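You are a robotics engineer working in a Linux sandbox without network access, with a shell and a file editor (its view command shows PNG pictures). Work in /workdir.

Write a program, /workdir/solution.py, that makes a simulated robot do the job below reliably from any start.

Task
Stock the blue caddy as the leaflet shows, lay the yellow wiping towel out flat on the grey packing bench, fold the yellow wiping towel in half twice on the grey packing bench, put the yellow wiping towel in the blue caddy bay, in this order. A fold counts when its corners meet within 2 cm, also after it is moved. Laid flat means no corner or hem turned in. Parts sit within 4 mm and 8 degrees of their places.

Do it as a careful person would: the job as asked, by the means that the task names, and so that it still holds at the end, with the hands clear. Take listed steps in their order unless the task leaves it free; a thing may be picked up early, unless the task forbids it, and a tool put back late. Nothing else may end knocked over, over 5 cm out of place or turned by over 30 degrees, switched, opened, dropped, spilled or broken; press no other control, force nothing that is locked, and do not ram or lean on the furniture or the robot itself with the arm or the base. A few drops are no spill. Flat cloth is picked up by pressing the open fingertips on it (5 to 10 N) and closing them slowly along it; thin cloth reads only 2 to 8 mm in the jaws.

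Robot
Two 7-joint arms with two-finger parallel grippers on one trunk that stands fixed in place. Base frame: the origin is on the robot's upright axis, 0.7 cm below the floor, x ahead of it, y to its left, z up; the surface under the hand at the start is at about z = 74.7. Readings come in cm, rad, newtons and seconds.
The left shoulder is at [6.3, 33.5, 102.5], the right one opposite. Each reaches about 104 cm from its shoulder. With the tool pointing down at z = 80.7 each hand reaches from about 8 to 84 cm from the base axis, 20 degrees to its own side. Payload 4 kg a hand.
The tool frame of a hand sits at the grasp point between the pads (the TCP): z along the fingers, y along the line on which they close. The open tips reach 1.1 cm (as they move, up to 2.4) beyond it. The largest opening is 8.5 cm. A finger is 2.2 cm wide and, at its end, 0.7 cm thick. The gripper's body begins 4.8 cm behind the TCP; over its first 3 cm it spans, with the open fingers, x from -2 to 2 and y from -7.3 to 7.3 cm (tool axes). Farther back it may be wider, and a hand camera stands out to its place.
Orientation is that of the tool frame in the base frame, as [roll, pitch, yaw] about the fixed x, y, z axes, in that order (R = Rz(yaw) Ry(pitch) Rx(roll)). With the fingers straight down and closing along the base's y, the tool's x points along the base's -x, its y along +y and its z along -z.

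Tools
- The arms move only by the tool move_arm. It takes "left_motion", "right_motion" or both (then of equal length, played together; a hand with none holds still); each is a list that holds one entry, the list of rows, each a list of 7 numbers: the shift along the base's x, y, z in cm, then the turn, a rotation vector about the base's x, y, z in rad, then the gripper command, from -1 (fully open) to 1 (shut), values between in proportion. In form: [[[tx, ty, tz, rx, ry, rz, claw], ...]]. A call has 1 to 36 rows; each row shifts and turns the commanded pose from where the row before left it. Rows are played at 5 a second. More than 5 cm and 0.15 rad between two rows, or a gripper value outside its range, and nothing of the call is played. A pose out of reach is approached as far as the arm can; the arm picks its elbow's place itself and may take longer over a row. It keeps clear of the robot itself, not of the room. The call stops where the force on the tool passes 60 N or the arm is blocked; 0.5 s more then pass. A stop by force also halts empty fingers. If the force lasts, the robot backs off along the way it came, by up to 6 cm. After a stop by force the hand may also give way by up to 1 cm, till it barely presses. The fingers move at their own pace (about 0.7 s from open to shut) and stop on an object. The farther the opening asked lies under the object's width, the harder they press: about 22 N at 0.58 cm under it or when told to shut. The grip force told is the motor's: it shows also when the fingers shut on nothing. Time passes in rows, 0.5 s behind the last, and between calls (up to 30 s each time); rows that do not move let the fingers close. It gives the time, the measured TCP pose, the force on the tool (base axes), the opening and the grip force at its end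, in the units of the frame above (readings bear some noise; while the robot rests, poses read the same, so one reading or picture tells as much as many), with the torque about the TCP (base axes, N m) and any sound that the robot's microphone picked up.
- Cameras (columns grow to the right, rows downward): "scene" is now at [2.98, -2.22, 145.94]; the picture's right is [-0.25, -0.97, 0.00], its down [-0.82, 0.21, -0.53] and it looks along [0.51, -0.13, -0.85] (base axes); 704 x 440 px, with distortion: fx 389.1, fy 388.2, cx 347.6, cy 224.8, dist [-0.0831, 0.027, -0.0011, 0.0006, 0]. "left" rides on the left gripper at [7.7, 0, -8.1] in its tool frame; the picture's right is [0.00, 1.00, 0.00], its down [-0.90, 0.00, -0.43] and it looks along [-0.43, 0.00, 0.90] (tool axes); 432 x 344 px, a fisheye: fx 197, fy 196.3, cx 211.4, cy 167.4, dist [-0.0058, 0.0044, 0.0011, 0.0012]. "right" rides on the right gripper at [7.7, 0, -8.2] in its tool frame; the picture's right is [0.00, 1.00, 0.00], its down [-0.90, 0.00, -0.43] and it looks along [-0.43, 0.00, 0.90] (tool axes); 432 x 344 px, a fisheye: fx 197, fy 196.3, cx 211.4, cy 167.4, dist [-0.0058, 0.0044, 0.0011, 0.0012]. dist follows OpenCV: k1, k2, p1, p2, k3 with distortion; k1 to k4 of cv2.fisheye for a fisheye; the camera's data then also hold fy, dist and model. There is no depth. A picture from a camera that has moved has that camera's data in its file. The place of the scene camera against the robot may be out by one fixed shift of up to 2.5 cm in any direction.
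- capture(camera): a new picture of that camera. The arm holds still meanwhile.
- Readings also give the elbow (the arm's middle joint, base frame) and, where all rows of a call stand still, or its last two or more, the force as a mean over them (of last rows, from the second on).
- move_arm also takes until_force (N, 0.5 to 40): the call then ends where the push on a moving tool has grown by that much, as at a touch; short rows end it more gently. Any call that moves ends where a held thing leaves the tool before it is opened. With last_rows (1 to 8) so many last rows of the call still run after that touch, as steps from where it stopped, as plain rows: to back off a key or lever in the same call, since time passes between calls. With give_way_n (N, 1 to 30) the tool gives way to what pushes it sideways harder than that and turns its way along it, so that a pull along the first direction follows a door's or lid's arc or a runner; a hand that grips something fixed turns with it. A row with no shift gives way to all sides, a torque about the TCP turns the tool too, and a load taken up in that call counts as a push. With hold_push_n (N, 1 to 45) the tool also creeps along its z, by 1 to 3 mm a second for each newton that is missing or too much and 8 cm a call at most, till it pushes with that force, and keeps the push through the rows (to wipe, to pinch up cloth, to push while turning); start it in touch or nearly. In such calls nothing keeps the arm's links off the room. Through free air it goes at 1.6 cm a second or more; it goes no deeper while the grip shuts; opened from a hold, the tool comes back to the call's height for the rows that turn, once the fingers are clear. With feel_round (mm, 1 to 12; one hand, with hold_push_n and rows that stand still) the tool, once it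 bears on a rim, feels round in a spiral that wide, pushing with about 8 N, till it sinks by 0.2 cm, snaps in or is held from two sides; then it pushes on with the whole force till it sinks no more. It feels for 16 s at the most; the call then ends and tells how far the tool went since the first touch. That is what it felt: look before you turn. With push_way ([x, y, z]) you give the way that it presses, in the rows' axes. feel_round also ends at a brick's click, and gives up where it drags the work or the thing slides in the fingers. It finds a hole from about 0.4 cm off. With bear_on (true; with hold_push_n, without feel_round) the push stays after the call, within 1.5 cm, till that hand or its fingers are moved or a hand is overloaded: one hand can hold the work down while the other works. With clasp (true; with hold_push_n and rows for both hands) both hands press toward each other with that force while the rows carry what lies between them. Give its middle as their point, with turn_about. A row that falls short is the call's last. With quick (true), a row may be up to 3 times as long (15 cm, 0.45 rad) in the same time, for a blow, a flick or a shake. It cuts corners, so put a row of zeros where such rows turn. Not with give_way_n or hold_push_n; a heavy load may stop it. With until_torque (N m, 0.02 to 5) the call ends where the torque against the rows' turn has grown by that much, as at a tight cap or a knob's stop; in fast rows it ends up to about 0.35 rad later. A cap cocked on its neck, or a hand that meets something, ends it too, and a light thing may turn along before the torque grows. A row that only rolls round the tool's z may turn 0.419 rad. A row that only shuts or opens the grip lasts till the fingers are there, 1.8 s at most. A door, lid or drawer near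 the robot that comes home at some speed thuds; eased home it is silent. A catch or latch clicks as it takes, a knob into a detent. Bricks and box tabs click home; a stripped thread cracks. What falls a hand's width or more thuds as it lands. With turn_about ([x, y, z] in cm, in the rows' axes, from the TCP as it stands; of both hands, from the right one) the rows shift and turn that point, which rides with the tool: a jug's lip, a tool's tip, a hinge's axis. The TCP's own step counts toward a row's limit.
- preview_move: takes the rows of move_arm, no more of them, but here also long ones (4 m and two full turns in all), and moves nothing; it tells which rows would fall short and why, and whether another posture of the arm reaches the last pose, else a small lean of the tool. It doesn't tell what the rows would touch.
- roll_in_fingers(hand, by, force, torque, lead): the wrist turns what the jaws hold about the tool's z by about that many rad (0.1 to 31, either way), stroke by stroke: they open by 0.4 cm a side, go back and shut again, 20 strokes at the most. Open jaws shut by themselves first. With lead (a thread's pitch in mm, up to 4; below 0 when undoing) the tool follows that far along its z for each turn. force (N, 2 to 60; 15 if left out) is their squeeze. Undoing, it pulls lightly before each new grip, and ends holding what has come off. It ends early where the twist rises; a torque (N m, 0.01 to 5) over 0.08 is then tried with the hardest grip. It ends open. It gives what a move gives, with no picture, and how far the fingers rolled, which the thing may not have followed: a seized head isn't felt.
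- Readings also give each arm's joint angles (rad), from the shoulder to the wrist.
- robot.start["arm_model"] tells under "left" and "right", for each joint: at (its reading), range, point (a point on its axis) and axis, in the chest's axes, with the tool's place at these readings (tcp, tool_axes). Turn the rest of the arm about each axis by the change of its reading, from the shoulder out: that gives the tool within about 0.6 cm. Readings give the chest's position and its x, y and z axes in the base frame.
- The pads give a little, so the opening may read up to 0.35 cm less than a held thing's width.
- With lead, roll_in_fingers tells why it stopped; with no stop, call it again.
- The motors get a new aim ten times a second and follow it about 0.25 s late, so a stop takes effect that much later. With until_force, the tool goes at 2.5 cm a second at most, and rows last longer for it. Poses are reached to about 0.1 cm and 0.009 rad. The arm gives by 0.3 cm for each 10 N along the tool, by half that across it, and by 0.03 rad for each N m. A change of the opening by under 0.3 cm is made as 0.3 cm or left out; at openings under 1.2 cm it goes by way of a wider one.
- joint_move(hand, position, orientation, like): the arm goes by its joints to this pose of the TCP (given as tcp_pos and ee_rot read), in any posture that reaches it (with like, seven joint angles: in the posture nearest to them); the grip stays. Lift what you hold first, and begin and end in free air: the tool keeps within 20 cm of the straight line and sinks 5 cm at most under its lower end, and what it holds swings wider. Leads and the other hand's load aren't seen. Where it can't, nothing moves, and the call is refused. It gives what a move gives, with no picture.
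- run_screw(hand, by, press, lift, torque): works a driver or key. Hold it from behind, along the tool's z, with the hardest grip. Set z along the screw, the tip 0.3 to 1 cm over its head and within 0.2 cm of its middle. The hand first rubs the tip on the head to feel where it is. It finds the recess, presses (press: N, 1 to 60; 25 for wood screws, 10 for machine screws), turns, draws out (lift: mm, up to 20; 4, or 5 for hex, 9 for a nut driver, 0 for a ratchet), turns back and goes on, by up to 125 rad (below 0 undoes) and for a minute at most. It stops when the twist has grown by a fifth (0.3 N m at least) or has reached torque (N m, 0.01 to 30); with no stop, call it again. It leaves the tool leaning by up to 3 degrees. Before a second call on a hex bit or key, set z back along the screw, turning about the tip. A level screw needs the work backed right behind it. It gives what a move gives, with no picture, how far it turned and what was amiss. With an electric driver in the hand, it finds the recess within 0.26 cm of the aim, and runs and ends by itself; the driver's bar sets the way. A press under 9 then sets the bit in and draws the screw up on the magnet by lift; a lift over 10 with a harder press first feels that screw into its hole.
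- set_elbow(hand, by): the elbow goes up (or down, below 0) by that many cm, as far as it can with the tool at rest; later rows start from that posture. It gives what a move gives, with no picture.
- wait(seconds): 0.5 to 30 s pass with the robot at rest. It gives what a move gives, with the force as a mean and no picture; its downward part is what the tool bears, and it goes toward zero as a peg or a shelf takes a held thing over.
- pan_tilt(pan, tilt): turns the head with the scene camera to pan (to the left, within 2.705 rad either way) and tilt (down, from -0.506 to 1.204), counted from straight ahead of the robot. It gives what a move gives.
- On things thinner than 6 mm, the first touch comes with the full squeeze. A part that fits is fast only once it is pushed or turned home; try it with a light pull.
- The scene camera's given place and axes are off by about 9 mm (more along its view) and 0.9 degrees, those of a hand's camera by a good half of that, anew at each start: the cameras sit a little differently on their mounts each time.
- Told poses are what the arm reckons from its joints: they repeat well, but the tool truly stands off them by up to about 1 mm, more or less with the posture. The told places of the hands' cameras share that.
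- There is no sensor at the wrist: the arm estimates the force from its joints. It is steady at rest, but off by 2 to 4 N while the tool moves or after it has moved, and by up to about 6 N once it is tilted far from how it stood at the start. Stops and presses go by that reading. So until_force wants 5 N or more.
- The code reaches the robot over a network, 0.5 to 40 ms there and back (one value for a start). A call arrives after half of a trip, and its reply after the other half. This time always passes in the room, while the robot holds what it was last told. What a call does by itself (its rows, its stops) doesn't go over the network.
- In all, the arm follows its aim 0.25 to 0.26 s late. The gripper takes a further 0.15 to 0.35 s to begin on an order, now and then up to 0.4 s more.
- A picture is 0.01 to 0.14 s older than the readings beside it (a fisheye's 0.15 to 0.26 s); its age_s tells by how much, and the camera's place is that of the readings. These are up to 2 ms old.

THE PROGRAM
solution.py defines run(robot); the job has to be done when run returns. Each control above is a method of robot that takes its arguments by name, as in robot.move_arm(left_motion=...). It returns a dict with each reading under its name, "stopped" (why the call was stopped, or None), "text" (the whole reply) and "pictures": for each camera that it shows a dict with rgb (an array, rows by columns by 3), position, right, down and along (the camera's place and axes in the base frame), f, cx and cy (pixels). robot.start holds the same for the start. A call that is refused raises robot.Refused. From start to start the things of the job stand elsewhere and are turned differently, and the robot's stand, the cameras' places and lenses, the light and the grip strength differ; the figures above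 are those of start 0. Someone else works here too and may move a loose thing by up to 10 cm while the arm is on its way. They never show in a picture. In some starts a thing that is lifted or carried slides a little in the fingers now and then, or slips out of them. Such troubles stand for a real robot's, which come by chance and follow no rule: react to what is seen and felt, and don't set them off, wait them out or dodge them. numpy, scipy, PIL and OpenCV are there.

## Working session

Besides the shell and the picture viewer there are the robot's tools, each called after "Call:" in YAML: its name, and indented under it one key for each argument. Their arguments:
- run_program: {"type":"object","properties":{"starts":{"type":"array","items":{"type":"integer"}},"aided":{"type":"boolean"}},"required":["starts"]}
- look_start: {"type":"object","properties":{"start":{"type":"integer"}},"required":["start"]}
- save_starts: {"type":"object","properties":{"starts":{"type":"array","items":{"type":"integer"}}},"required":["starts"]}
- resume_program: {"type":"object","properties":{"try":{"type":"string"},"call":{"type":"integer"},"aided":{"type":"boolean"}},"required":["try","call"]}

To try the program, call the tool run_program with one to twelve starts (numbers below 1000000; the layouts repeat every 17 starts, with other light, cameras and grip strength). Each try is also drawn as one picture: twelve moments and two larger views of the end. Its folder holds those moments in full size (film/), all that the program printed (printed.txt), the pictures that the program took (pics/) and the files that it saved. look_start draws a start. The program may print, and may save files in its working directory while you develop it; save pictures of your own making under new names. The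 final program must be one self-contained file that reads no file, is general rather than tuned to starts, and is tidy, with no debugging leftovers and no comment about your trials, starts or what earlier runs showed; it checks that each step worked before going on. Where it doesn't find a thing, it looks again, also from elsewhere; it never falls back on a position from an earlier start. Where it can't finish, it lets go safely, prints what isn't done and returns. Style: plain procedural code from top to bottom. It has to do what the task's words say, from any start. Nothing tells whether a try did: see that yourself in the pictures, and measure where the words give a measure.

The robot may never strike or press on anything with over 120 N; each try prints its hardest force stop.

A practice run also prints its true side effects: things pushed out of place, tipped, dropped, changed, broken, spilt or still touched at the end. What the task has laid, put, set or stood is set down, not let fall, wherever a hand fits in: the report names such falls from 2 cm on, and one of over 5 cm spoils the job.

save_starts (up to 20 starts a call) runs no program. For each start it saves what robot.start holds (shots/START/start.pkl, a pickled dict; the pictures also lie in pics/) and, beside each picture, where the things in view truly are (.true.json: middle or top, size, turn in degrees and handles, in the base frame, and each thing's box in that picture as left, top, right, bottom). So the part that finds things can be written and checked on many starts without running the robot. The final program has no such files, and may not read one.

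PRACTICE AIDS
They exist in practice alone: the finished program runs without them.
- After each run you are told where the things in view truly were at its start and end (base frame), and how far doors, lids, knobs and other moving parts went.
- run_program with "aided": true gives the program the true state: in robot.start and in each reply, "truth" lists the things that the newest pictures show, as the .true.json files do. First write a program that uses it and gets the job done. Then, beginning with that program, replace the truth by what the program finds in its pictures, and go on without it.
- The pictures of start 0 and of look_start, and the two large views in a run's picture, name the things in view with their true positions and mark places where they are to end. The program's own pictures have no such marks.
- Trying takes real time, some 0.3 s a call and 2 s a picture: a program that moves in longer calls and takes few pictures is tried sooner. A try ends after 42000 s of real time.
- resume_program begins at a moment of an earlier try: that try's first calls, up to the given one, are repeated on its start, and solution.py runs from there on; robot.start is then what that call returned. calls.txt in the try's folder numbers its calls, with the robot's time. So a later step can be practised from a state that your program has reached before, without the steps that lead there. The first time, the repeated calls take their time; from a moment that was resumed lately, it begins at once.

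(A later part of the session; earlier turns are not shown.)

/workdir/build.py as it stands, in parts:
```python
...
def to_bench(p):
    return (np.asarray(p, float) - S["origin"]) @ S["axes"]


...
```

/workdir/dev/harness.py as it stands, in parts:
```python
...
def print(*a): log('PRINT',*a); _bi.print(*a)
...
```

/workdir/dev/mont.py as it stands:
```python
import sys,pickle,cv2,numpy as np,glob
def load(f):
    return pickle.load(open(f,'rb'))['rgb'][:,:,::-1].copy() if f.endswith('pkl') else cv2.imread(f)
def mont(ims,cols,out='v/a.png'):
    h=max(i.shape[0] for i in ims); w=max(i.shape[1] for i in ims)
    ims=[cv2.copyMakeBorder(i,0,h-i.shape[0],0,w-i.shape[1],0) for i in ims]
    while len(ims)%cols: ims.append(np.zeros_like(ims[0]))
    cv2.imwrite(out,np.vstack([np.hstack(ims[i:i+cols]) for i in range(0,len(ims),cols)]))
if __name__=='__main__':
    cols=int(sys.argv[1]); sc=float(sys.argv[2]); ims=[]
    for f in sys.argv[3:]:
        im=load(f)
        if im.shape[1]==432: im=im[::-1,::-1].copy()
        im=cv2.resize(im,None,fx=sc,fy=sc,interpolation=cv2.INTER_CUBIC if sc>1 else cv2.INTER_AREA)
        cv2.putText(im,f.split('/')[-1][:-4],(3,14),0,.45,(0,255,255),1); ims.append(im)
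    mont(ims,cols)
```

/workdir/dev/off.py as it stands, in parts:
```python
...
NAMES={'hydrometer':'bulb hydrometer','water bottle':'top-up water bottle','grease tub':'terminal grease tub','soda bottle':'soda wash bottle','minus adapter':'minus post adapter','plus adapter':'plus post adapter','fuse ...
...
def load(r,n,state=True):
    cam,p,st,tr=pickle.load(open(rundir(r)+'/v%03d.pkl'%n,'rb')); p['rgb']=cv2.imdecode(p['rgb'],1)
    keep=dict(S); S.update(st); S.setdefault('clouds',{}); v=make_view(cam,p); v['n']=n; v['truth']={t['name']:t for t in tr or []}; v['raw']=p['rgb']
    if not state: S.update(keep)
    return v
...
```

```bash
cd /workdir && cat src/p5_items.py src/p6_stock.py
```

```text
# ------------------------------------------------------- finding the parts

FOUND, GONE = 0.2, 0.07

# These look alike from both ends, but for lettering on the top; with the least contrast that it has.
LETTERED = {"grease tub": 0.11, "fuse tube": 0.04}


def part_shape(name):
    """Heights and radii of a part's rims, its faces' outward normals and their colours."""
    z, r = np.array([(0, 0)] + [row[:2] for row in PROFILES[name]], float).T
    return z, r, unit(np.stack([np.diff(z), -np.diff(r)], -1)), [row[2] for row in PROFILES[name]]


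def part_height(name):
    return PROFILES[name][-1][0]


def seen_from(view, foot, axis):
    """The camera's distance from and height along a part's axis, and axes that face it."""
    sight = camera_pose(view)[0].astype(foot.dtype) - foot
    height = np.sum(sight * axis, -1, keepdims=True)
    toward = unit(sight - height * axis)
    return np.sum(sight * toward, -1, keepdims=True), height, np.stack([toward, np.cross(axis, toward), axis], -2)


def on_part(name, foot, sight, z, r, cos, sin):
    """Points on a part's surface, and whether the part itself leaves them in sight."""
    away, height, axes = sight
    x, y = np.broadcast_arrays(r * cos + 0 * away, r * sin)
    seen = np.ones(x.shape, bool)
    for rim_z, rim_r, _ in PROFILES[name][:-1]:
        t = (rim_z - z) / (height - z + 1e-5)
        seen &= (t < 0.002) | (t > 1) | ((x + t * (away - x)) ** 2 + (y - t * y) ** 2 > (rim_r - 0.02) ** 2)
    local = np.stack([x, y, z + 0 * x], -1).astype(foot.dtype)
    return foot[..., None, :] + local @ axes, seen


def part_edges(name, foot, axis, view, fine=True):
    """The outline and creases of a part (or of many poses of it) in a picture."""
    z, r, normal, colour = part_shape(name)
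    sight = away, height, axes = seen_from(view, foot, axis)
    rims, sides = [], []
    for k in range(1, len(z) - 1):
        crease = colour[k] != colour[k - 1] or normal[k] @ normal[k - 1] < 0.8
        count = (16 if r[k] < 1.6 else 24) if fine else 8
        rims += [(z[k], r[k], (i + 0.5) * 2 * np.pi / count, *normal[k - 1], *normal[k], crease) for i in range(count)]
        count = int(np.ceil((z[k + 1] - z[k]) / (0.5 if fine else 2.0)))
        rise = (np.arange(count) + 0.5) / max(count, 1)
        sides += [(z[k] + t * (z[k + 1] - z[k]), r[k] + t * (r[k + 1] - r[k]), normal[k, 1] / normal[k, 0], sign)
                  for t in rise for sign in (-1, 1)]
    rim_z, rim_r, angle, out1, up1, out2, up2, crease = np.array(rims, foot.dtype).T
    side_z, side_r, slope, sign = np.array(sides, foot.dtype).T
    lower = out1 * (away * np.cos(angle) - rim_r) + up1 * (height - rim_z) > 0
    upper = out2 * (away * np.cos(angle) - rim_r) + up2 * (height - rim_z) > 0
    graze = np.clip((side_r - slope * (height - side_z)) / (away + 1e-5), -1, 1)
    cos = np.concatenate([np.cos(angle) + 0 * away, graze], -1)
    sin = np.concatenate([np.sin(angle) + 0 * away, sign * np.sqrt(1 - graze ** 2)], -1)
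    points, seen = on_part(name, foot, sight, np.r_[rim_z, side_z], np.r_[rim_r, side_r], cos, sin)
    seen &= np.concatenate([(lower ^ upper) | (lower & (crease > 0)), np.abs(graze) < 0.97], -1)
    round_, taper = np.r_[0 * angle + 1, 0 * slope], np.r_[0 * angle, -slope]
    tangents = np.stack([taper * cos - round_ * sin, taper * sin + round_ * cos, 1 - round_ + 0 * cos], -1) @ axes
    return (*project_edges(view, points, tangents), seen, points)


def part_patches(name, foot, axis, view):
    """Pixels on a part's faces, the colour due at each, and which can be seen."""
    z, r, normal, colour = part_shape(name)
    sight = away, height, _ = seen_from(view, foot, axis)
    rows = [(z[k] + t * (z[k + 1] - z[k]), r[k] + t * (r[k + 1] - r[k]), angle, *normal[k], k)
            for k in range(len(colour)) if np.hypot(z[k + 1] - z[k], r[k + 1] - r[k]) > 0.5
            for t, angle in ((0.3, -0.7), (0.3, 0.7), (0.7, -0.6), (0.7, 0.6))]
    z, r, angle, out, up, face = np.array(rows, foot.dtype).T
    points, seen = on_part(name, foot, sight, z, r, np.cos(angle), np.sin(angle))
    seen &= out * (away * np.cos(angle) - r) + up * (height - z) > 0.2 * np.hypot(away, height - z)
    return project(view, points), [colour[int(k)] for k in face], seen, points


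def pose_scores(name, feet, axes, views, fine=False):
    """For many poses of a part, how well its edges and colours show (each up to 1), and on how many patches."""
    feet, axes = feet.astype(np.float32), axes.astype(np.float32)
    sums = np.zeros((4, len(feet)))
    for view, start in itertools.product(views, range(0, len(feet), 3000)):
        some = slice(start, start + 3000)
        pixels, normals, seen, points = part_edges(name, feet[some], axes[some], view, fine)
        seen &= in_sight(view, pixels)
        if fine:
            seen &= unhidden(view, points.reshape(-1, 3), name).reshape(seen.shape)
        sums[:2, some] += (edge_strength(view, pixels, normals) * seen).sum(1), seen.sum(1)
        pixels, colours, seen, points = part_patches(name, feet[some], axes[some], view)
        seen &= in_sight(view, pixels)
        if fine:
            seen &= unhidden(view, points.reshape(-1, 3), name).reshape(seen.shape)
        for colour in sorted(set(colours)):
            which = np.array(colours) == colour
            sums[2, some] += (sample(colour_map(view, colour), pixels[:, which]) * seen[:, which]).sum(1)
        sums[3, some] += seen.sum(1)
    return sums[0] / (sums[1] + 12), sums[2] / (sums[3] + 3), sums[3]


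def is_other_adapter(name, foot, axis, views):
    """Whether what looks like one of the adapters has the other one's sleeve, black for red or red for black."""
    redness = []
    for view in views if "adapter" in name and not (over_insert(foot) and foot[2] < 1.5) else ():
        sight = away, height, _ = seen_from(view, foot, axis)
        points = on_part(name, foot, sight, vec(2.0, 2.3, 2.3), 1.05, vec(1, 0.9, 0.9), vec(0, 0.4, -0.4))[0]
        pixels = project(view, points)
        if away > 0.3 * abs(height) and np.all(in_sight(view, pixels) & unhidden(view, points, name)):
            red, green, _ = sample(view["rgb"], pixels).mean(0)
            redness.append((red - green) / (red + green + 0.1))
    return bool(redness) and (np.median(redness) > 0.2) != (name == "plus adapter")


def fit_part(name, foot, axis, views, reaches=(4, 2.5, 1.5), shift=0.5, tilt=0.03):
    """Refine a part's pose.  Returns foot, axis, a score and the doubt about its place."""
    half = part_height(name) / 2
    middle, across = foot + half * axis, np.linalg.svd(axis[None])[2][1:]
    free = {id(view): unhidden(view, part_edges(name, foot, axis, view)[3], name) for view in views}

    def moved(x):
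        new_axis = unit(axis + x[3:] @ across)
        return middle + x[:3] - half * new_axis, new_axis

    def edges(x, view):
        pixels, normals, seen, _ = part_edges(name, *moved(x), view)
        return pixels, normals, seen & free[id(view)]

    x, error, matched = fit_edges(views, edges, np.r_[shift * np.ones(3), tilt, tilt], reaches)
    foot, axis = moved(x)
    edge, colour, _ = pose_scores(name, foot[None], axis[None], views, fine=True)
    score = np.sqrt(max(edge[0], 0) * matched) * colour[0] * (0.2 if is_other_adapter(name, foot, axis, views) else 1)
    return foot, axis, float(score), float(length(error[:2]))


def over_insert(points):
    local = own_axes(points, S["caddy"])
    return np.all(np.abs(local[..., :2]) < CADDY_HALF, -1) & (local[..., 0] > INSERT_FRONT)


def standing_poses(name, low, high):
    cell = 0.3 if name == "brush" else 0.35
    feet = grid(np.arange(low[0], high[0], cell), np.arange(low[1], high[1], cell), [0.2]).reshape(-1, 3)
    raised = [feet]
    if S["stand"] is not None:
        raised.append(feet[np.all(np.abs(own_axes(feet, S["stand"])[:, :2]) < STAND_HALF, 1)] + UP * (STAND_TOP - 0.2))
    feet = np.vstack(raised + [feet[over_insert(feet)] + UP * (INSERT_TOP - 0.2)])
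    return feet, np.tile(UP, (len(feet), 1))


def fallen_poses(name, low, high, rests=((0.03, 0.2), (0.03, 2.0), (0.0, 3.3), (0.35, 0.2), (-0.3, 0.2))):
    """Poses in which a part lies; rests are its slopes, each with the height of what its lower end lies on."""
    height, radius = part_height(name), part_shape(name)[1].max()
    spots = grid(np.arange(low[0], high[0], 0.7), np.arange(low[1], high[1], 0.7), [0]).reshape(-1, 3)
    feet, axes = [], []
    for (slope, lift), yaw in itertools.product(rests, range(0, 360, 15)):
        axis = yawed(np.radians(yaw)) @ vec(np.cos(slope), 0, np.sin(slope))
        feet.append(spots + UP * (radius * np.cos(slope) + lift + abs(axis[2]) * height / 2) - axis * height / 2)
        axes.append(np.tile(axis, (len(spots), 1)))
    return np.vstack(feet).astype(np.float32), np.vstack(axes).astype(np.float32)


def leaning_poses(name, low, high):
    return fallen_poses(name, low, high, list(itertools.product(np.arange(-1.25, 1.3, 0.25), np.arange(0.2, 3.8, 0.7))))


def likely_poses(name, feet, axes, views):
    """The poses whose axis runs through space that has the part's colours."""
    z, _, _, colours = part_shape(name)
    low, high = feet.min(0) - [15, 15, 0], feet.max(0) + 15
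    low[2], high[2] = 0, 19
    space = grid(*[np.arange(a, b + 0.8, 0.8) for a, b in zip(low, high)])
    votes = np.zeros(len(feet), np.float32)
    for colour in sorted(set(colours) - {"white", "steel"}):
        agreed, count = colour_at(views, space, colour)
        agreed *= count / (count + 0.5)
        for k in np.flatnonzero((np.array(colours) == colour) & (np.diff(z) > 1)):
            for along in (0.75 * z[k] + 0.25 * z[k + 1], 0.25 * z[k] + 0.75 * z[k + 1]):
                cells = np.clip(np.rint((feet + along * axes - low) / 0.8).astype(int), 0, np.array(agreed.shape) - 1)
                votes += agreed[tuple(cells.T)]
    return np.flatnonzero(votes >= 0.6 * votes.max())


def search_part(name, views, low, high, poses=standing_poses):
    """The best fit of a part between two corners of the bench, as fit_part gives it."""
    feet, axes = poses(name, low, high)
    keep = likely_poses(name, feet, axes, views)
    keep = keep[loose_distance(feet[keep] + axes[keep] * 0.75 * part_height(name), name) > 0.1]
    feet, axes = feet[keep], axes[keep]
    # From above, an empty hole looks much like the grey brush.
    trust = np.where(over_insert(feet) & (name == "brush"), 0.5, 1.0)
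    score = np.prod(pose_scores(name, feet, axes, views)[:2], 0) * trust
    best = None, None, 0.0, np.inf
    for _ in range(4 if len(score) else 0):
        k = score.argmax()
        tilt = 0.03 if poses is standing_poses else 0.15
        foot, axis, merit, doubt = fit_part(name, feet[k].astype(float), axes[k].astype(float), views, tilt=tilt)
        best = max(best, (foot, axis, merit * trust[k] / (1 + 16 * doubt ** 2), doubt), key=lambda fit: fit[2])
        score[length(feet - feet[k]) < 1.2] = -1
        if best[2] > 0.6:
            break
    return best


def refind(name, views):
    """Fit a part anew within a centimetre of where it was last seen."""
    foot, axis = S["parts"][name]
    steps = np.arange(-1.05, 1.1, 0.15)
    feet = foot + grid(steps, steps, [0]).reshape(-1, 3)
    edge, colour, _ = pose_scores(name, feet, np.tile(axis, (len(feet), 1)), views)
    doubts = (vec(0.2, 0.2, 0.1), 0.01) if abs(axis[2]) > 0.995 else (0.2, 0.06)
    return fit_part(name, feet[np.argmax(edge * (colour + 0.2))], axis, views, (3, 2, 1.5), *doubts)


def is_gone(name, views):
    """Whether the views show the place of a part well, but not the part."""
    foot, axis = S["parts"][name]
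    return pose_scores(name, foot[None], axis[None], views, fine=True)[2][0] >= 6 and refind(name, views)[2] < GONE


def lettering(name, middle, normal, views):
    """Whether an end of a part shows lettering (above 0) or is plain (below 0); 0 if it is not to be seen."""
    disc = np.vstack([share * circle(12) for share in (0.15, 0.35, 0.55)]) @ np.linalg.svd([normal])[2][1:]
    points, contrasts = middle + PROFILES[name][0][1] * disc, []
    for view in views:
        pixels, sight = project(view, points), unit(camera_pose(view)[0] - middle)
        if sight @ normal > 0.35 and np.all(in_sight(view, pixels) & unhidden(view, points, name)):
            contrasts.append(np.log(sample(view["rgb"], pixels).sum(1)).std())
    return np.log(np.median(contrasts) / LETTERED[name]) if contrasts else 0.0


def place_parts(views, names, right, may_lie):
    """Note where the views show the named parts; those in may_lie are sought last, and also lying."""
    low, high = (S["front"] - 1, right), (S["back"] + 2, S["wall"])
    may_lie = S["fallen"].union(may_lie)
    for name in sorted(names, key=lambda name: name in may_lie):
        fits = [search_part(name, views, low, high)]
        if name in may_lie or fits[0][2] < 1.4 * FOUND:
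            fits.append(search_part(name, views, low, high, fallen_poses))
            middles = [foot + part_height(name) / 2 * axis for foot, axis, score, _ in fits if 0 < score < 2 * FOUND]
            fits += [search_part(name, views, middle - 2.8, middle + 2.9, leaning_poses) for middle in middles]
        foot, axis, score, _ = max(fits, key=lambda fit: fit[2])
        if score > FOUND:
            axis = UP if axis[2] > 0.995 else axis
            top = foot + part_height(name) * axis
            if axis[2] < 0.9:
                S["fallen"].add(name)
            reversed_ = (name in LETTERED and name in S["fallen"]
                         and lettering(name, foot, -axis, views) > lettering(name, top, axis, views))
            S["parts"][name] = (top, -axis) if reversed_ else (foot, axis)


def survey(may_lie=()):
    """Look over the supplies and find the parts that are not yet stocked."""
    rise("left")
    S["parts"] = {name: S["parts"][name] for name in S["stocked"]}
    views = tour([(16, 4, 24, 100, 10), (-6, 4, 24, 90, 10), (-12, 8, 23, 135, 0)])
    refit_caddy(views)
    if S["stand"] is None:
        measure_bench(views)
    side, near, far = min(S["wall"] - 13, S["stand"][1]), S["front"] + 5, S["back"] - 14
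    views += tour([(near, side - 1, 21, 100, -5), (near, side, 21, 180, 0), ((2 * near + far) / 3, side, 21, 180, 0),
                   ((near + 2 * far) / 3, side, 21, 180, -10), (far, side, 21, 180, -25),
                   (far, side - 4, 21, 150, -25), (8, side - 1, 21, 100, -5)])
    place_parts(views, [name for name in HOLES if name not in S["parts"]], -18, may_lie)
    measure_bench(views)
    missing = [name for name in HOLES if name not in S["parts"]]
    if missing:
        views += tour([(far, 0, 21, 180, -25), (far, -25, 21, 180, -30), (-5, -22, 21, 180, 0), (-8, -2, 21, 180, 0)])
        place_parts(views, missing, -45, missing)


# -------------------------------------------------- planning a part's carry
# A place is a part's foot and axis.  A hold is the same in tool axes, and the
# part's width between the jaws.

# For each part: the height above its foot that the fingertips keep clear of, and its width above that.
< truncated lines 277-295 >
...   width = 2 * np.interp(height + vec(-1.5, 0, 1.5), z[1:-1], r[1:-1]).max()
    return vec(0, 0, tip_reach(width) - PAD) - vec(aside, 0, height) @ R, UP @ R, width


def possible_holds(name):
    """Holds on a part, each with a small penalty.  One that has fallen over may be taken anywhere, also by its ends."""
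    height = part_height(name)
    if stands(S["parts"][name]):
        holds = [(0.004 * abs(lean - 8), side_hold(name, lean)) for lean in range(-48, 73, 8)]
    else:
        holds = [(0.4 * abs(aside) + 0.1 * (at == PAD), side_hold(name, lean, aside, at)) for lean, aside, at in
                 itertools.product(range(-180, 180, 10), (0.0, 0.4, -0.4, 0.8, -0.8), (None, height / 2, PAD))]
        holds += [(0.3 - 0.2 * depth, (vec(0, -sign * height / 2, tip_reach(height) - depth), vec(0, sign, 0), height))
                  for sign, depth in itertools.product((1, -1), (0.2, 0.6, 1.1)) if height + GRIP_GAP < WIDEST]
    return [(penalty, hold) for penalty, hold in holds
            if part_distance(hand_cloud(hold[2] + GRIP_GAP), name, *hold[:2]).min() > 0.3]


def holding_pose(hold, place, like, lift=0.0):
    """The tool pose, turned much like an orientation, at which a held part is at or above a place."""
    R = shortest_turn(like @ hold[1], place[1]) @ like
    return place[0] - R @ hold[0] + lift * UP, R


def roomy_poses(name, hold, place, gap):
    """Poses from above in which the hand, opened by gap, has room round a part, each with a merit up to 1."""
    outer, inner = shortest_turn(UP, place[1]), shortest_turn(hold[1], UP)
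    ways = [outer @ yawed(heading(place[1]) + spin) @ inner for spin in np.arange(24) * np.pi / 12]
    poses = [holding_pose(hold, place, R) for R in ways if R[2, 2] < -0.25 and abs(R[2, 1]) < 0.4]
    cloud = hand_cloud(hold[2] + gap)
    room = room_distance(np.reshape([p + cloud @ R.T for p, R in poses], (-1, len(cloud), 3)), name)
    merits = np.min(room / np.clip(1.0 - 0.15 * cloud[:, 2], 0.7, 2.0), 1)
    return [(min(merit, 1.0) - 0.5 * abs(R[2, 1]), (p, R)) for merit, (p, R) in zip(merits, poses) if merit > 0.3]


def skylines(name):
    """Two maps of the bench: the heights that clear everything but a part narrowly, and well.

    The crumpled towel is taken to be anywhere on the caddy's right.
    """
    space = MAP_CORNER + grid(*[np.arange(0, size, MAP_CELL) for size in (74, 58, CLEAR_HEIGHT)])
    ground = np.where(space[..., 1] < S["caddy"][1] - CADDY_HALF[1] - 2, 7.0, CADDY_FLOOR)
    near = np.minimum(room_distance(space, name), space[..., 2] - ground) < vec(0.6, 1.3)[:, None, None, None]
    return np.max(space[..., 2] * near, -1) + MAP_CELL / 2 + 99 * near[..., -1]


def carry_path(name, hold, grip, release, maps):
    """Tool poses from above the grip to above the release, on a low way round what stands between; or None."""
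    z, r = part_shape(name)[:2]
    skin = np.vstack([np.c_[np.interp(h, z[1:-1], r[1:-1]) * circle(8), [h] * 8] for h in np.linspace(-0.7, z[-1], 7)])
    cloud = np.vstack([hold[0] + skin @ shortest_turn(UP, hold[1]).T, hand_cloud(hold[2])])
    first, last = [(p * [1, 1, 0], R) for p, R in (grip, release)]
    best, detours = (np.inf, None), [0 * UP] + [(8, 16)[k % 2] * flat_way(22.5 * k) for k in range(16)]
    for out, back in itertools.product(detours, repeat=2):
        corners = first, (first[0] + out, first[1]), (last[0] + back, last[1]), last
        way = [first] + [step for a, b in zip(corners, corners[1:]) if a[1] is not b[1] or length(a[0] - b[0]) > 0
                         for step in between(a, b, 1.8)]
        points, inner = np.array([p + cloud @ R.T for p, R in way]), np.zeros((len(way), 1), int)
        inner[2:-2] = 1
        cells = np.clip(np.rint((points - MAP_CORNER)[..., :2] / MAP_CELL).astype(int), 0, np.add(maps.shape[1:], -1))
        needed = np.max(maps[inner, cells[..., 0], cells[..., 1]] - points[..., 2], 1)
        heights = maximum_filter1d(np.r_[grip[0][2] + 2, needed[1:-1], release[0][2] + ARRIVAL], 3)
        part = points[:, :len(skin)]
        by_edge = (part[..., 0].min(1) < S["front"] + 3) | (part[..., 1].max(1) > S["wall"] - 5)
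        risk = np.sum((heights + part[..., 2].min(1)) ** 2 + 15 + 150 * by_edge)
        if risk < best[0] and heights.max() < 40:
            best = risk, [(p + height * UP, R) for (p, R), height in zip(way, heights)]
    return best[1]


def above(p, R):
    return vec(p[0], p[1], CLEAR_HEIGHT), R


def plan_transfer(name, ends):
    """How to take a part, which may be held already, to the first of some places that will do.

    Returns the hold, that place, and the tool poses from above the grip to above the release.
    """
    held, maps = S["hold"] is not None, skylines(name)
    starts = [(0.0, S["hold"], [(1.0, pose("left"))])] if held else [
        (penalty, hold, roomy_poses(name, hold, S["parts"][name], GRIP_GAP)) for penalty, hold in possible_holds(name)]
    for end in ends:
        choices, chances = [], {}
        for penalty, hold, grips in starts:
            for (a, grip), (b, release) in itertools.product(grips, grips and roomy_poses(name, hold, end, RELEASE_GAP)):
                turning = 0.06 * angle_between(grip[1], release[1]) + 0.03 * angle_between(grip[1], tool_down(150))
                choices.append((penalty + turning - min(a, b) - 0.4 * (a + b), hold, grip, release))
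        for _, hold, grip, release in sorted(choices, key=lambda choice: choice[0]):
            keys = [(k, *R.round(2).flat) for k, (_, R) in enumerate((grip, release))]
            for key, stop in zip(keys, (grip, release)):
                if key not in chances and chances.get(keys[0], 1) > 0:
                    chances[key] = 30 if held and stop is grip else 3 * (best_posture("left", [above(*stop), stop])[1] > 1)
            if all(chances.get(key, 0) > 0 for key in keys):
                carry = carry_path(name, hold, grip, release, maps) or []
                poses = [above(*grip), grip] + carry + [release, above(*release)]
                if carry and (path_ease("left", joint_angles("left"), poses[2:]) > 0 if held
                              else best_posture("left", poses)[1] > 0.5):
                    return hold, end, poses
                chances.update({key: chances[key] - 1 for key in keys})
    raise NoWay(f"the {name} cannot be reached or has no room round it")


def free_places(name):
    """Places with room for a part, in the caddy's bay and on the bench behind it: first standing, then lying."""
    spots = on_caddy([(-4, -2, CADDY_FLOOR), (-8, -2, CADDY_FLOOR), (-4, 3, CADDY_FLOOR), (26, -6, 0)])
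    spots = spots[room_distance(spots + 7 * UP, name) > 6]
    axis, radius = yawed(S["caddy"][2]) @ vec(0, -1, 0), part_shape(name)[1].max()
    return ([(spot, UP) for spot in spots]
            + [(spot + radius * UP - (part_height(name) / 2 + 3) * axis, axis) for spot in spots[:2]])


# ------------------------------------------------------- stocking the caddy

def settle(p, R):
    """Go to a pose that is near, exactly."""
    for _ in range(3):
        glide({"left": [(p, R)]}, step=1.5, rest=1)
        if length(pose("left")[0] - p) < 0.06:
            break


def slid_pose(name, views, tilts):
    """The foot and axis with which the held part matches the views best, if it slid along the pads."""
    (p, R), (foot, axis, _) = pose("left"), S["hold"]
    foot, axis, grip_height = p + R @ foot, R @ axis, (PAD * UP - foot) @ axis
    slides = grid(np.arange(-0.8, 0.85, 0.1), np.arange(-2.0, 1.05, 0.1), tilts).reshape(-1, 3)
    across = np.cross(R[:, 1], axis)
    axes = np.cos(slides[:, 2:]) * axis + np.sin(slides[:, 2:]) * across
    feet = foot + slides[:, :1] * across + (slides[:, 1:2] + grip_height) * axis - grip_height * axes
    edge, colour, _ = pose_scores(name, feet, axes, views)
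    best = np.argmax(edge * (colour + 1) / (1 + 0.15 * length(slides * [4, 1, 8])))
    return feet[best], axes[best]


def check_hold(name, tilts=(0.0,)):
    """Look whether the held part has slid in the fingers and the caddy has moved; returns whether either has.

    Tilts can only be told against a plain ground, as the rim of a hole looks like a part's foot.
    """
    views, caddy_was, (p, R) = [look("left"), look("scene")], S["caddy"], pose("left")
    S["parts"][name] = foot, axis = slid_pose(name, views, tilts)
    slid = length((foot - p - R @ S["hold"][0]) * [1, 1, 0.5]) > 0.25
    if slid:
        S["hold"] = (foot - p) @ R, axis @ R, S["hold"][2]
    refit_caddy(views[:1]) or refit_caddy(views)
    del S["parts"][name]
    return slid or length(S["caddy"] - caddy_was) > 0.5


def check_neighbours(name, views):
    """Make sure that a part and the loose ones round it have not been moved; each of those is doubted only once."""
    for other, (foot, _) in S["parts"].items():
        if other == name or other not in S["stocked"] + S["doubted"] and length(foot - S["parts"][name][0]) < 16:
            if is_gone(other, views):
                S["doubted"].append(other)
                raise Trouble(f"the {other} is not where it was")


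def descend(name, goal):
    if glide({"left": [goal]}, step=0.5, rest=1, until_force=10):
        raise Trouble(f"the hand met something on its way to the {name}")


def pick_up(name, hold, poses):
    """Grip a part after two fresh looks at it, and note how it lies in the fingers."""
    width, R = hold[2], poses[1][1]
    travel("left", poses)
    views = [look("left")]
    check_neighbours(name, views)
    clear = part_height(name) - GRIPS[name][0] + 1.0 if stands(S["parts"][name]) else 5.0
    hover = holding_pose(hold, S["parts"][name], R, clear)
    if room_distance(hover[0] + hand_cloud(WIDEST) @ R.T, name).min() < 0.8:
        set_jaws(["left"], width + GRIP_GAP)
    descend(name, hover)
    views.append(look("left"))
    foot, axis, score, _ = refind(name, views)
    if score < FOUND / 2 or is_gone(name, views[1:]) or length(foot - S["parts"][name][0]) > 1.0:
        raise Trouble(f"the {name} is not where it was")
    S["parts"][name] = place = foot, (UP if axis[2] > 0.999 else axis)
    glide({"left": [(*holding_pose(hold, place, R, clear), width + GRIP_GAP)]}, rest=2)
    descend(name, holding_pose(hold, place, R))
    settle(*holding_pose(hold, place, R))
    set_jaws(["left"], width + 0.5, 0.0)
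    if abs(opening("left") - width) > 0.6:
        raise Trouble(f"the fingers did not get the {name}")
    (p, R), along_jaws = pose("left"), [False, True, False]
    S["hold"] = (np.where(along_jaws, hold[0], (place[0] - p) @ R), unit(np.where(along_jaws, hold[1], place[1] @ R)),
                 width)
    del S["parts"][name]
    shift_hand("left", 2 * UP, step=0.7)


def insert(name, R):
    """Lower the held part into its hole, feeling for the hole if the part lands on its rim."""
    hover, tries = INSERT_TOP - CADDY_FLOOR + 0.7, 0
    offsets = [radius * yawed(heading(R[:, 1]) + np.pi / 2 + 2 * np.pi * k / count)[:, 0]
               for radius, count in ((0.0, 1), (0.18, 6), (0.36, 8)) for k in range(count)]
    for count in range(len(offsets)):
        place = seat(name) + offsets[tries], UP
        settle(*holding_pose(S["hold"], place, R, hover))
        p, R = holding_pose(S["hold"], place, R)
        glide({"left": [(p - 0.8 * UP, R)]}, step=0.25, until_force=6)
        if pose("left")[0][2] < p[2] + 0.9:
            return
        shift_hand("left", UP * max(p[2] + hover - pose("left")[0][2], 0.7))
        tries = 0 if count % 3 == 0 and check_hold(name) else tries + 1
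    raise Trouble(f"the {name} does not go into its hole")


def let_go():
    """Open the left hand just enough, take it up and open it fully."""
    S["hold"] = None
    with contextlib.suppress(Trouble):
        set_jaws(["left"], min(opening("left") + RELEASE_GAP, WIDEST))
    with contextlib.suppress(Trouble):
        shift_hand("left", 3 * UP, step=1.0)
    with contextlib.suppress(Trouble):
        rise("left")
    set_jaws(["left"], WIDEST)


def transfer(name, ends):
    """Take a part to the first of some places that the hand can bring it to."""
    hold, end, poses = plan_transfer(name, ends)
    (p, R), into_hole = poses[-2], over_insert(end[0])
    if S["hold"] is None:
        pick_up(name, hold, poses)
    glide({"left": poses[2:-2]}, step=2.0, rest=1)
    lift = pose("left")[0][2] - p[2]
    if into_hole and lift > ARRIVAL + 1:
        check_hold(name)
        end = seat(name), UP
    if lift > ARRIVAL + 1:
        glide({"left": [holding_pose(S["hold"], end, R, height) for height in (lift, ARRIVAL)]}, step=2.0, rest=1)
    if into_hole:
        check_hold(name)
        insert(name, R)
        end = seat(name), UP
    else:
        if stands(end):
            check_hold(name, np.arange(-0.36, 0.37, 0.04))
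        glide({"left": [holding_pose(S["hold"], end, R, height) for height in (ARRIVAL, 2.0)]}, step=2.0)
        glide({"left": [holding_pose(S["hold"], end, R, -1.0)]}, step=0.25, until_force=6)
    S["parts"][name] = end
    let_go()


def is_seated(name):
    """Whether a fresh look shows a part at the bottom of its hole."""
    if length(S["parts"][name][0] - seat(name)) > 1.0:
        return False
    views = [look("left"), look("scene")]
    refit_caddy(views)
    foot, axis, score, _ = fit_part(name, seat(name), UP, views, shift=vec(0.1, 0.1, 0.5), tilt=0.02)
    return score > GONE and abs(foot[2] - CADDY_FLOOR) < 0.6 and axis[2] > 0.99


def free_left_hand(name):
    """After trouble: set whatever is still held down in a free place, or else where it is, and take the hand up."""
    with contextlib.suppress(Trouble):
        if S["hold"] is not None and opening("left") > EMPTY:
            transfer(name, free_places(name))
    with contextlib.suppress(Trouble):
        if S["hold"] is not None and opening("left") > EMPTY:
            shift_hand("left", -UP * pose("left")[0][2], step=0.4, until_force=6)
    let_go()


def stock_part(name):
    """Bring a part into its hole.  One that lies, or cannot be gripped as needed, is first stood in a free place."""
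    dead_ends = 0
    for _ in range(10):
        try:
            if name not in S["parts"]:
                raise NoWay(f"the {name} is not to be seen")
            if not is_seated(name):
                transfer(name, [(seat(name), UP)] * int(stands(S["parts"][name])) + free_places(name))
                if not is_seated(name):
                    if name in S["fallen"] and stands(S["parts"][name]):
                        survey()
                    continue
            S["stocked"].append(name)
            return
        except Trouble as trouble:
            print(f"{name}: {trouble}; looking again")
            if isinstance(trouble, Slip):
                S["fallen"].add(name)
            free_left_hand(name)
            dead_ends += isinstance(trouble, NoWay)
            if dead_ends == 3:
                raise
            survey([name])
    raise Trouble(f"the {name} could not be brought into its hole")
```

```bash
cd /workdir && sed -n 1,22p src/p6_stock.py; grep -n "brush" runs/061_start138/log.txt | grep -v "^.*= search_part" | cut -c1-260 | tail -40; cat dev/e25.py dev/pv2.py
```

```text
# -------------------------------------------------- planning a part's carry
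# A place is a part's foot and axis.  A hold is the same in tool axes, and the
# part's width between the jaws.

# For each part: the height above its foot that the fingertips keep clear of, and its width above that.
GRIPS = {
    "hydrometer": (10.6, 3.6), "water bottle": (8.0, 4.8), "grease tub": (3.6, 4.4), "soda bottle": (6.0, 3.9),
    "minus adapter": (3.2, 1.7), "plus adapter": (3.2, 1.7), "fuse tube": (4.2, 2.6), "brush": (5.6, 2.7),
}
GRIP_GAP, RELEASE_GAP, ARRIVAL = 1.6, 1.0, 5.0
MAP_CORNER, MAP_CELL = np.array([-28.0, -22.0, 0.0]), 0.5


def stands(place):
    return place[1][2] > 0.95


def side_hold(name, lean, aside=0.0, height=None):
    """A hold by the sides, at a height or else near the top."""
    (lowest, width), (z, r, _, _), R = GRIPS[name], part_shape(name), tool_down(0, lean)
    if height is None:
        height = lowest + PAD * (abs(R[0, 2]) + abs(R[2, 2]))
440:PLAN brush ([-7.74 19.02 7.62] [-0.64 -0.19 -0.75]) true ([-8.5 20.52 3.53] 90 -44.00) hold ([ 3.92 0. -0.55] [-0.87 0. 0.5 ] 2.94) to ([-4.06 5.39 1.98] [ 0. -1. 0.]) R(-175,-19,10) R(-90,30,-0) 5s
447:!! TROUBLE in pick_up the hand met something on its way to the brush
448:!! TROUBLE in transfer the hand met something on its way to the brush
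449:PRINT brush: the hand met something on its way to the brush; looking again
454:>> survey (brush) at call 306
481:= survey (brush) -> None [74.1s]
482:= is_seated brush -> False [0.0s]
483:PLAN brush ([-7.6 18.81 7.44] [-0.66 -0.16 -0.74]) true ([-8.2 20.31 3.43] 90 -44.00) hold ([1.03 0. 0.87] [-0.94 0. 0.34] 2.93) to ([-4.07 5.35 1.98] [ 0. -1. 0.]) R(-155,-29,-10) R(-90,20,-0) 4s
494:!! TROUBLE in pick_up the fingers did not get the brush
495:!! TROUBLE in transfer the fingers did not get the brush
496:PRINT brush: the fingers did not get the brush; looking again
501:>> survey (brush) at call 340
530:= survey (brush) -> None [75.6s]
531:= is_seated brush -> False [0.0s]
532:PLAN brush ([-8. 19.62 4.46] [-0.8 -0.52 -0.3 ]) true ([-8.2 20.31 3.43] 90 -44.00) hold ([1.08 0. 1.06] [-0.98 0. 0.17] 2.93) to ([-4.03 5.4 1.98] [ 0. -1. 0.]) R(-147,-7,-0) R(-90,10,-0) 4s
543:= pick_up brush -> None [0.2s]
551:= transfer brush -> None [3.9s]
552:= is_seated brush -> False [0.0s]
553:= is_seated brush -> False [0.0s]
554:PLAN brush ([-4.03 5.4 1.98] [ 0. -1. 0.]) true ([-8.2 20.31 3.43] 90 -44.00) hold ([-6.59 0. 3.66] [ 0.94 0. -0.34] 2.70) to ([-4.02 -1.9 0.5 ] [0. 0. 1.]) R(-270,20,0) R(-120,-70,0) 3s
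559:!! TROUBLE in pick_up the brush is not where it was
560:!! TROUBLE in transfer the brush is not where it was
561:PRINT brush: the brush is not where it was; looking again
566:>> survey (brush) at call 386
593:= survey (brush) -> None [72.2s]
594:= is_seated brush -> False [0.0s]
595:!! TROUBLE in transfer the brush cannot be reached or has no room round it
596:PRINT brush: the brush cannot be reached or has no room round it; looking again
600:>> survey (brush) at call 409
639:= survey (brush) -> None [208.0s]
640:= is_seated brush -> False [0.0s]
641:!! TROUBLE in transfer the brush cannot be reached or has no room round it
642:PRINT brush: the brush cannot be reached or has no room round it; looking again
646:>> survey (brush) at call 440
673:= survey (brush) -> None [77.7s]
674:= is_seated brush -> False [0.0s]
675:!! TROUBLE in transfer the brush cannot be reached or has no room round it
676:PRINT brush: the brush cannot be reached or has no room round it; looking again
680:!! TROUBLE in stock_part the brush cannot be reached or has no room round it
681:PRINT Stopped, as the brush cannot be reached or has no room round it. Not done: stocking the brush, folding and stowing the towel.
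# python3 dev/e25.py RUN CALL NAME : redo the survey that began at a call
exec(open('/workdir/dev/off.py').read())
r,call,name=sys.argv[1:4]; name=[n for n in HOLES if n.startswith(name)][0]
L=open(rundir(r)+'/log.txt').read(); a=re.search(r'>> survey.* at call %s\n'%call,L).end(); b=L.index('= search_part',a)
ns=[int(x) for x in re.findall(r'pic (\d+) left',L[a:b])]; V=[load(r,n) for n in ns]; t=time.time()
names=[n for n in HOLES if n not in S['parts']]; _s=search_part
def search_part(n,*a):
    f=_s(n,*a)
    if n==name: print('  ',f)
    return f
place_parts(V,names,-18,[name]); T={k:x for v in V for k,x in v['truth'].items()}
for n in names:
    if n in S['parts']: f,ax=S['parts'][n]; print(n,(f+ax*part_height(n)/2-to_bench(T[NAMES[n]]['centre'])).round(1),'%.0f'%np.degrees(np.arccos(ax[2])),T[NAMES[n]]['tilt'],end='; ')
print('%.0fs'%(time.time()-t))
hold,end,poses=plan_transfer(name,[(seat(name),UP)]*int(stands(S['parts'][name]))+free_places(name)); print(hold,end,poses[1][0],RR(poses[1][1]))
# python3 dev/pv2.py PART RUN:n ... : crops round a part's true place
exec(open('/workdir/dev/off.py').read())
W=int(os.environ.get('W',300)); ims=[]
for a in sys.argv[1:]:
    if ':' not in a: name=[n for n in HOLES if n.startswith(a)][0]; continue
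    r,ns=a.split(':')
    for n in ns.split(','):
        v=load(r,int(n)); t=v['truth'].get(NAMES[name])
        if not t: continue
        m=to_bench(t['centre']); k=W/(v['f']*float(os.environ.get('Z',22))/length(camera_pose(v)[0]-m)); u,w=project(v,m)
        im=cv2.warpAffine(np.ascontiguousarray(v['raw'][:,:,::-1]),np.array([[k,0,W/2-k*u],[0,k,W/2-k*w]]),(W,W),flags=cv2.INTER_CUBIC); cv2.putText(im,r[-3:]+':'+n+' '+str(m.round(1))+' %d'%t['tilt'],(3,14),0,.45,(0,0,255),1); ims.append(im)
mont(ims,min(len(ims),6))
```

```bash
cd /workdir && grep -n "brush" runs/061_start138/log.txt | cut -c1-230 | sed -n '1,22p'; grep -n "search_part brush" runs/061_start138/log.txt | cut -c1-200 | tail -22;  sed -n 532,560p runs/061_start138/log.txt | cut -c1-140; sed -n 566,590p runs/061_start138/log.txt | grep pic | tr '\n' ' '
```

```text
56:= search_part brush -> ([-12.62 17.76 0.55] [ 0.02 -0. 1. ] 0.42 0.04) [4.1s]
295:>> stock_part brush at call 195
296:= is_seated brush -> False [0.0s]
297:PLAN brush ([-12.62 17.76 0.55] [0. 0. 1.]) true ([-12.49 17.85 4.93] 0 -88.00) hold ([0. 0. 7.97] [ 0. 0. -1.] 2.70) to ([ 7.48 -2.7 0.5 ] [0. 0. 1.]) R(-180,0,0) R(-180,0,0) 1s
307:= pick_up brush -> None [0.2s]
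311:PRINT brush: the fingers lost their hold; looking again
316:>> survey (brush) at call 209
338:= search_part brush -> ([-11.84 17.86 0.39] [-0. 0.01 1. ] 0.19 0.06) [3.5s]
339:= search_part brush -> ([-4.36 32.3 4.16] [-0.01 -0.93 -0.36] 0.14 0.07) [46.6s]
340:= search_part brush -> ([-9.96 19.24 6.89] [-0.6 -0.47 -0.65] 0.25 0.06) [8.4s]
341:= search_part brush -> ([-4.56 31.85 5.31] [-0. -0.95 -0.3 ] 0.16 0.08) [8.6s]
343:= survey (brush) -> None [71.0s]
344:= is_seated brush -> False [0.0s]
345:PLAN brush ([-9.96 19.24 6.89] [-0.6 -0.47 -0.65]) true ([-11.39 20.82 3.53] 89 -10.00) hold ([ 3.92 0. -0.55] [-0.87 0. 0.5 ] 2.94) to ([-4.08 5.39 1.98] [ 0. -1. 0.]) R(-142,-10,-0) R(-90,30,-0) 5s
359:PRINT brush: the fingers lost their hold; looking again
364:>> survey (brush) at call 243
386:= search_part brush -> ([-10.67 18.2 0.35] [0. 0.01 1. ] 0.20 0.05) [3.5s]
387:= search_part brush -> ([-4.42 32.32 4.11] [-0. -0.93 -0.36] 0.12 0.07) [47.1s]
388:= search_part brush -> ([-7.64 18.81 7.46] [-0.65 -0.16 -0.74] 0.27 0.05) [8.2s]
389:= search_part brush -> ([-4.51 31.96 5.06] [-0.01 -0.95 -0.31] 0.14 0.08) [8.1s]
391:= survey (brush) -> None [70.8s]
392:= is_seated brush -> False [0.0s]
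478:= search_part brush -> ([-7.6 18.81 7.44] [-0.66 -0.16 -0.74] 0.27 0.05) [9.1s]
479:= search_part brush -> ([ 40.89 -10.77 1.66] [-0.06 0.58 0.81] 0.11 0.32) [9.5s]
525:= search_part brush -> ([-10.5 18.13 0.23] [0.02 0.02 1. ] 0.18 0.05) [3.6s]
526:= search_part brush -> ([44.22 25.97 4.34] [-0.93 0.14 -0.34] 0.16 0.14) [49.6s]
527:= search_part brush -> ([-8. 19.62 4.46] [-0.8 -0.52 -0.3 ] 0.33 0.05) [9.1s]
528:= search_part brush -> ([42.6 29.69 9.2 ] [ 0.19 -0.85 -0.5 ] 0.22 0.12) [9.2s]
588:= search_part brush -> ([41.1 6.83 0.25] [-0.02 -0.01 1. ] 0.16 0.09) [3.5s]
589:= search_part brush -> ([-4.47 32.32 4.14] [-0. -0.93 -0.36] 0.13 0.08) [47.6s]
590:= search_part brush -> ([45.9 6.04 4.82] [-0.51 0.5 0.7 ] 0.23 0.08) [8.7s]
591:= search_part brush -> ([-4.53 31.89 5.28] [-0.01 -0.95 -0.31] 0.15 0.07) [8.5s]
622:= search_part brush -> ([-12.41 17.67 1.85] [0.03 0.01 1. ] 0.16 0.05) [3.3s]
623:= search_part brush -> ([-4.38 32.28 4.22] [-0. -0.92 -0.38] 0.12 0.08) [46.3s]
624:= search_part brush -> ([-19.31 17.92 4.52] [ 0.94 -0.02 -0.35] 0.15 0.07) [8.5s]
625:= search_part brush -> ([-4.45 31.78 5.48] [-0.01 -0.95 -0.31] 0.14 0.09) [8.4s]
635:= search_part brush -> ([-12.46 17.63 1.82] [0.03 0. 1. ] 0.15 0.05) [6.6s]
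636:= search_part brush -> ([42.56 22.77 4.48] [-0.94 0. -0.34] 0.16 0.12) [106.3s]
637:= search_part brush -> ([-19.23 18.13 4.7 ] [ 0.92 -0.06 -0.39] 0.14 0.06) [12.2s]
638:= search_part brush -> ([39.61 21.79 7.73] [ 0.31 0.69 -0.66] 0.25 0.12) [12.7s]
668:= search_part brush -> ([41.17 6.75 0.15] [0.01 0.02 1. ] 0.17 0.09) [3.7s]
669:= search_part brush -> ([-4.44 32.31 4.12] [-0. -0.93 -0.36] 0.13 0.07) [51.1s]
670:= search_part brush -> ([45.72 6.44 4.71] [-0.4 0.6 0.69] 0.29 0.09) [9.6s]
671:= search_part brush -> ([-1.41 31.16 5.55] [-0.39 -0.76 -0.51] 0.14 0.07) [9.0s]
PLAN brush ([-8. 19.62 4.46] [-0.8 -0.52 -0.3 ]) true ([-8.2 20.31 3.43] 90 -44.00) hold ([1.08 0. 1.06] [-0.98 0. 0.17] 2.93) to ([-4.03 5.
#362 move_ t766 l [-8.98 18.89 21.03] R(-147,-7,0) F [ 1 -2 1] w 8.53 q3 0.12 ey 9.75 
#363 pic 123 left
#364 move_ t772 l [-9.01 18.89 10.49] R(-147,-7,-0) F [ 2 -1 2] w 8.53 q3 0.11 ey 11.18 {until_force:10}
#365 pic 124 left
#366 move_ t773 l [-8.84 18.89 10.33] R(-149,-7,-1) F [ 0 -2 4] w 4.52 q3 0.11 ey 10.96 
#367 move_ t776 l [-8.95 18.81 5.32] R(-149,-7,-1) F [ 0 -2 2] w 4.52 q3 0.09 ey 12.11 {until_force:10}
#368 move_ t777 l [-8.91 18.98 5.33] R(-150,-7,-0) F [ 1 -2 3] w 4.52 q3 0.08 ey 12.44 
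#369 move_ t778 l [-8.88 18.83 5.36] R(-149,-7,-0) F [ 1 -1 2] w 4.52 q3 0.09 ey 12.33 
#370 move_ t780 l [-8.88 18.85 5.38] R(-149,-7,-0) F [ 1 -1 2] w 2.96 q3 0.09 ey 12.23 
#371 move_ t782 l [-8.91 18.88 7.38] R(-149,-7,-0) F [ 1 -2 0] w 2.96 q3 0.09 ey 11.79 
= pick_up brush -> None [0.2s]
#372 move_ t784 l [-3.99 4.47 8.2 ] R(-90,10,-0) F [1 0 2] w 2.96 q3 0.23 ey 5.64 
#373 move_ t786 l [-4.08 4.56 5.2 ] R(-90,10,-0) F [ 2 -1 1] w 2.96 q3 0.21 ey 5.98 
#374 move_ t787 l [-4.02 4.5 5.04] R(-90,10,-0) F [2 1 0] w 2.96 q3 0.20 ey 5.97 {until_force:6}
#375 move_ t788 l [-4.02 4.5 5.04] R(-90,10,-0) F [2 1 1] w 3.95 q3 0.20 ey 5.97 
#376 move_ t790 l [-4.05 4.55 8.02] R(-90,10,-0) F [2 0 0] w 3.95 q3 0.23 ey 5.63 
#377 move_ t792 l [-4. 4.6 21.07] R(-90,10,0) F [ 1 -2 -2] w 3.95 q3 0.31 ey 5.50 
#378 move_ t793 l [-4.08 4.59 20.98] R(-90,10,0) F [ 2 -1 1] w 8.53 q3 0.31 ey 5.50 
= transfer brush -> None [3.9s]
= is_seated brush -> False [0.0s]
= is_seated brush -> False [0.0s]
PLAN brush ([-4.03 5.4 1.98] [ 0. -1. 0.]) true ([-8.2 20.31 3.43] 90 -44.00) hold ([-6.59 0. 3.66] [ 0.94 0. -0.34] 2.70) to ([-4.02 -1.9 0
#379 joint t803 l [-4.04 -2.04 20.98] R(-270,20,0) F [ 1 -1 2] w 8.53 q3 -0.37 ey 4.23 
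#380 pic 125 left
#381 move_ t810 l [-4.02 -2.06 8.29] R(90,20,0) F [-1 -1 3] w 8.53 q3 -0.31 ey 1.62 {until_force:10}
#382 pic 126 left
!! TROUBLE in pick_up the brush is not where it was
!! TROUBLE in transfer the brush is not where it was
#388 pic 127 left #390 pic 128 left #392 pic 129 left #394 pic 130 left #396 pic 131 left #398 pic 132 left #400 pic 133 left #402 pic 134 left #404 pic 135 left #406 pic 136 left 
```

```bash
cd /workdir && cat dev/off.py; sed -n 316,337p runs/061_start138/log.txt | grep pic | tr '\n' ' '; python3 - <<'E'
exec(open('/workdir/dev/off.py').read())
ims=[]
for n in [72,73,74,75,76,77,125,126,128,129,130,136]:
    v=load('061_start138',n); im=np.ascontiguousarray(v['raw'][:,:,::-1]); cv2.putText(im,str(n),(5,20),0,.6,(0,0,255),2); ims.append(im)
    t=v['truth'].get(NAMES['brush']); print(n, t and (to_bench(t['centre']).round(1),t['tilt'],t['yaw']))
mont(ims,4)
E
```

```text
# offline helpers: load the solution's parts and old exploration pictures
import sys,glob,pickle,os,time,json
sys.path[:0]=['/workdir','/workdir/dev']
exec(compile(''.join(open(f).read() for f in sorted(glob.glob('/workdir/src/p*.py'))),'/workdir/build.py','exec'))
open('/workdir/build.py','w').write(''.join(open(f).read() for f in sorted(glob.glob('/workdir/src/p*.py'))))
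from mont import mont
from tab import truth as start_truth
np.set_printoptions(precision=2,suppress=True,linewidth=170)
def true_frame(st):
    c=start_truth(st)['blue call-out caddy']
    S.update(origin=vec(*c['centre'][:2],c['foot_top_z'][0]),axes=yawed(np.radians(c['yaw']+90)),mount={k:np.zeros(6) for k in ('left','right','scene')})
def old_view(f):
    p=pickle.load(open(f,'rb')); r={}
    for h in HANDS:
        r[h+'_tcp_pos']=p['tool'][h][0]; r[h+'_ee_rot']=Rotation.from_matrix(p['tool'][h][1]).as_euler('xyz'); r[h+'_grip_width']=p['width'][h]
    S['reading']=r
    return make_view(p['cam'],p)
def bgr(view,k=1,mask=True):
    im=np.clip(view['rgb'][:,:,::-1]*150,0,255).astype('u1')
    im=cv2.resize(im,None,fx=k,fy=k,interpolation=cv2.INTER_CUBIC)
    if mask: cv2.drawContours(im,cv2.findContours(cv2.resize(view['clear'].astype('u1'),None,fx=k,fy=k,interpolation=0),cv2.RETR_LIST,2)[0],-1,(0,160,0),1)
    return im
def dots(im,px,k=1,c=(255,0,255),r=0):
    for u in np.reshape(px,(-1,2)):
        if np.abs(u).max()<5000: cv2.circle(im,tuple(np.round((u+.5)*k-.5).astype(int).tolist()),r,c,-1)
NAMES={'hydrometer':'bulb hydrometer','water bottle':'top-up water bottle','grease tub':'terminal grease tub','soda bottle':'soda wash bottle','minus adapter':'minus post adapter','plus adapter':'plus post adapter','fuse tube':'spare fuse tube','brush':'terminal brush'}
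def cal_frame(st):
    true_frame(st); y=pickle.load(open('/workdir/dev/cal.pkl','rb'))[st]
    S['origin']=S['origin']+S['axes']@y[:3]; S['axes']=S['axes']@yawed(y[3]); S['mount']['left']=y[4:]
def true_feet(st):
    T=start_truth(st); return {n:to_bench([*T[m]['centre'][:2],T[m]['foot_top_z'][0]]) for n,m in NAMES.items()}
class Fake:
    def __init__(s,st): s.start=pickle.load(open(f'/workdir/shots/{st}/start.pkl','rb'))
    def capture(s,camera): return s.start
def rundir(r): return glob.glob('/workdir/runs/'+r+'*')[0] if not os.path.isdir('/workdir/runs/'+r) else '/workdir/runs/'+r
def load(r,n,state=True):
    cam,p,st,tr=pickle.load(open(rundir(r)+'/v%03d.pkl'%n,'rb')); p['rgb']=cv2.imdecode(p['rgb'],1)
    keep=dict(S); S.update(st); S.setdefault('clouds',{}); v=make_view(cam,p); v['n']=n; v['truth']={t['name']:t for t in tr or []}; v['raw']=p['rgb']
    if not state: S.update(keep)
    return v
def staged(st):
    "state of a start with the caddy stocked and both hands parked"
    begin(Fake(st)); true_frame(st); S['reading']=dict(S['reading'])
    S.update(wall=32.6,front=-20.4,back=39.2,stand=vec(-.5,21.2,0),stocked=list(HOLES),site=vec(-1.6,-29.3,0),heaps=[(vec(4,-60.8,0),13.3)])
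    S['parts']={n:(seat(n),UP) for n in HOLES}; S['laundry']=np.load('/workdir/dev/laundry.npy'); S['site']=vec(-1.1,-29,0)
    for h,p in (('left',(vec(-6,10,30),tool_down(150))),('right',(to_bench([48,-42,S['origin'][2]+34]),S['axes'].T@tool_down(170)))):
        S['reading'][h+'_joint angles']=best_posture(h,[p])[0]
def RR(a): return '(%.0f,%.0f)'%((np.degrees(heading(a[:,1]))-90)%360,np.degrees(np.arctan2(-a[2,0],-a[2,2])))
#211 pic 65 left #213 pic 66 left #215 pic 67 left #217 pic 68 left #219 pic 69 left #221 pic 70 left #223 pic 71 left #225 pic 72 left #227 pic 73 left #229 pic 74 left 72 (array([-11.4,  20.8,   3.5]), 89, -10.0)
73 (array([-11.4,  20.8,   3.5]), 89, -10.0)
74 (array([-11.4,  20.8,   3.5]), 89, -10.0)
75 (array([-11.4,  20.8,   3.5]), 89, -10.0)
76 (array([-11.4,  20.8,   3.5]), 89, -10.0)
77 (array([-8.5, 20.5,  3.5]), 90, -44.0)
125 (array([-4.2,  4.7,  2.1]), 90, 2.0)
126 (array([-4.2,  4.7,  2.1]), 90, 2.0)
128 (array([-4.2,  4.7,  2.1]), 90, 2.0)
129 (array([-4.2,  4.7,  2.1]), 90, 2.0)
130 (array([-4.2,  4.7,  2.1]), 90, 2.0)
136 (array([-4.2,  4.7,  2.1]), 90, 2.0)
```

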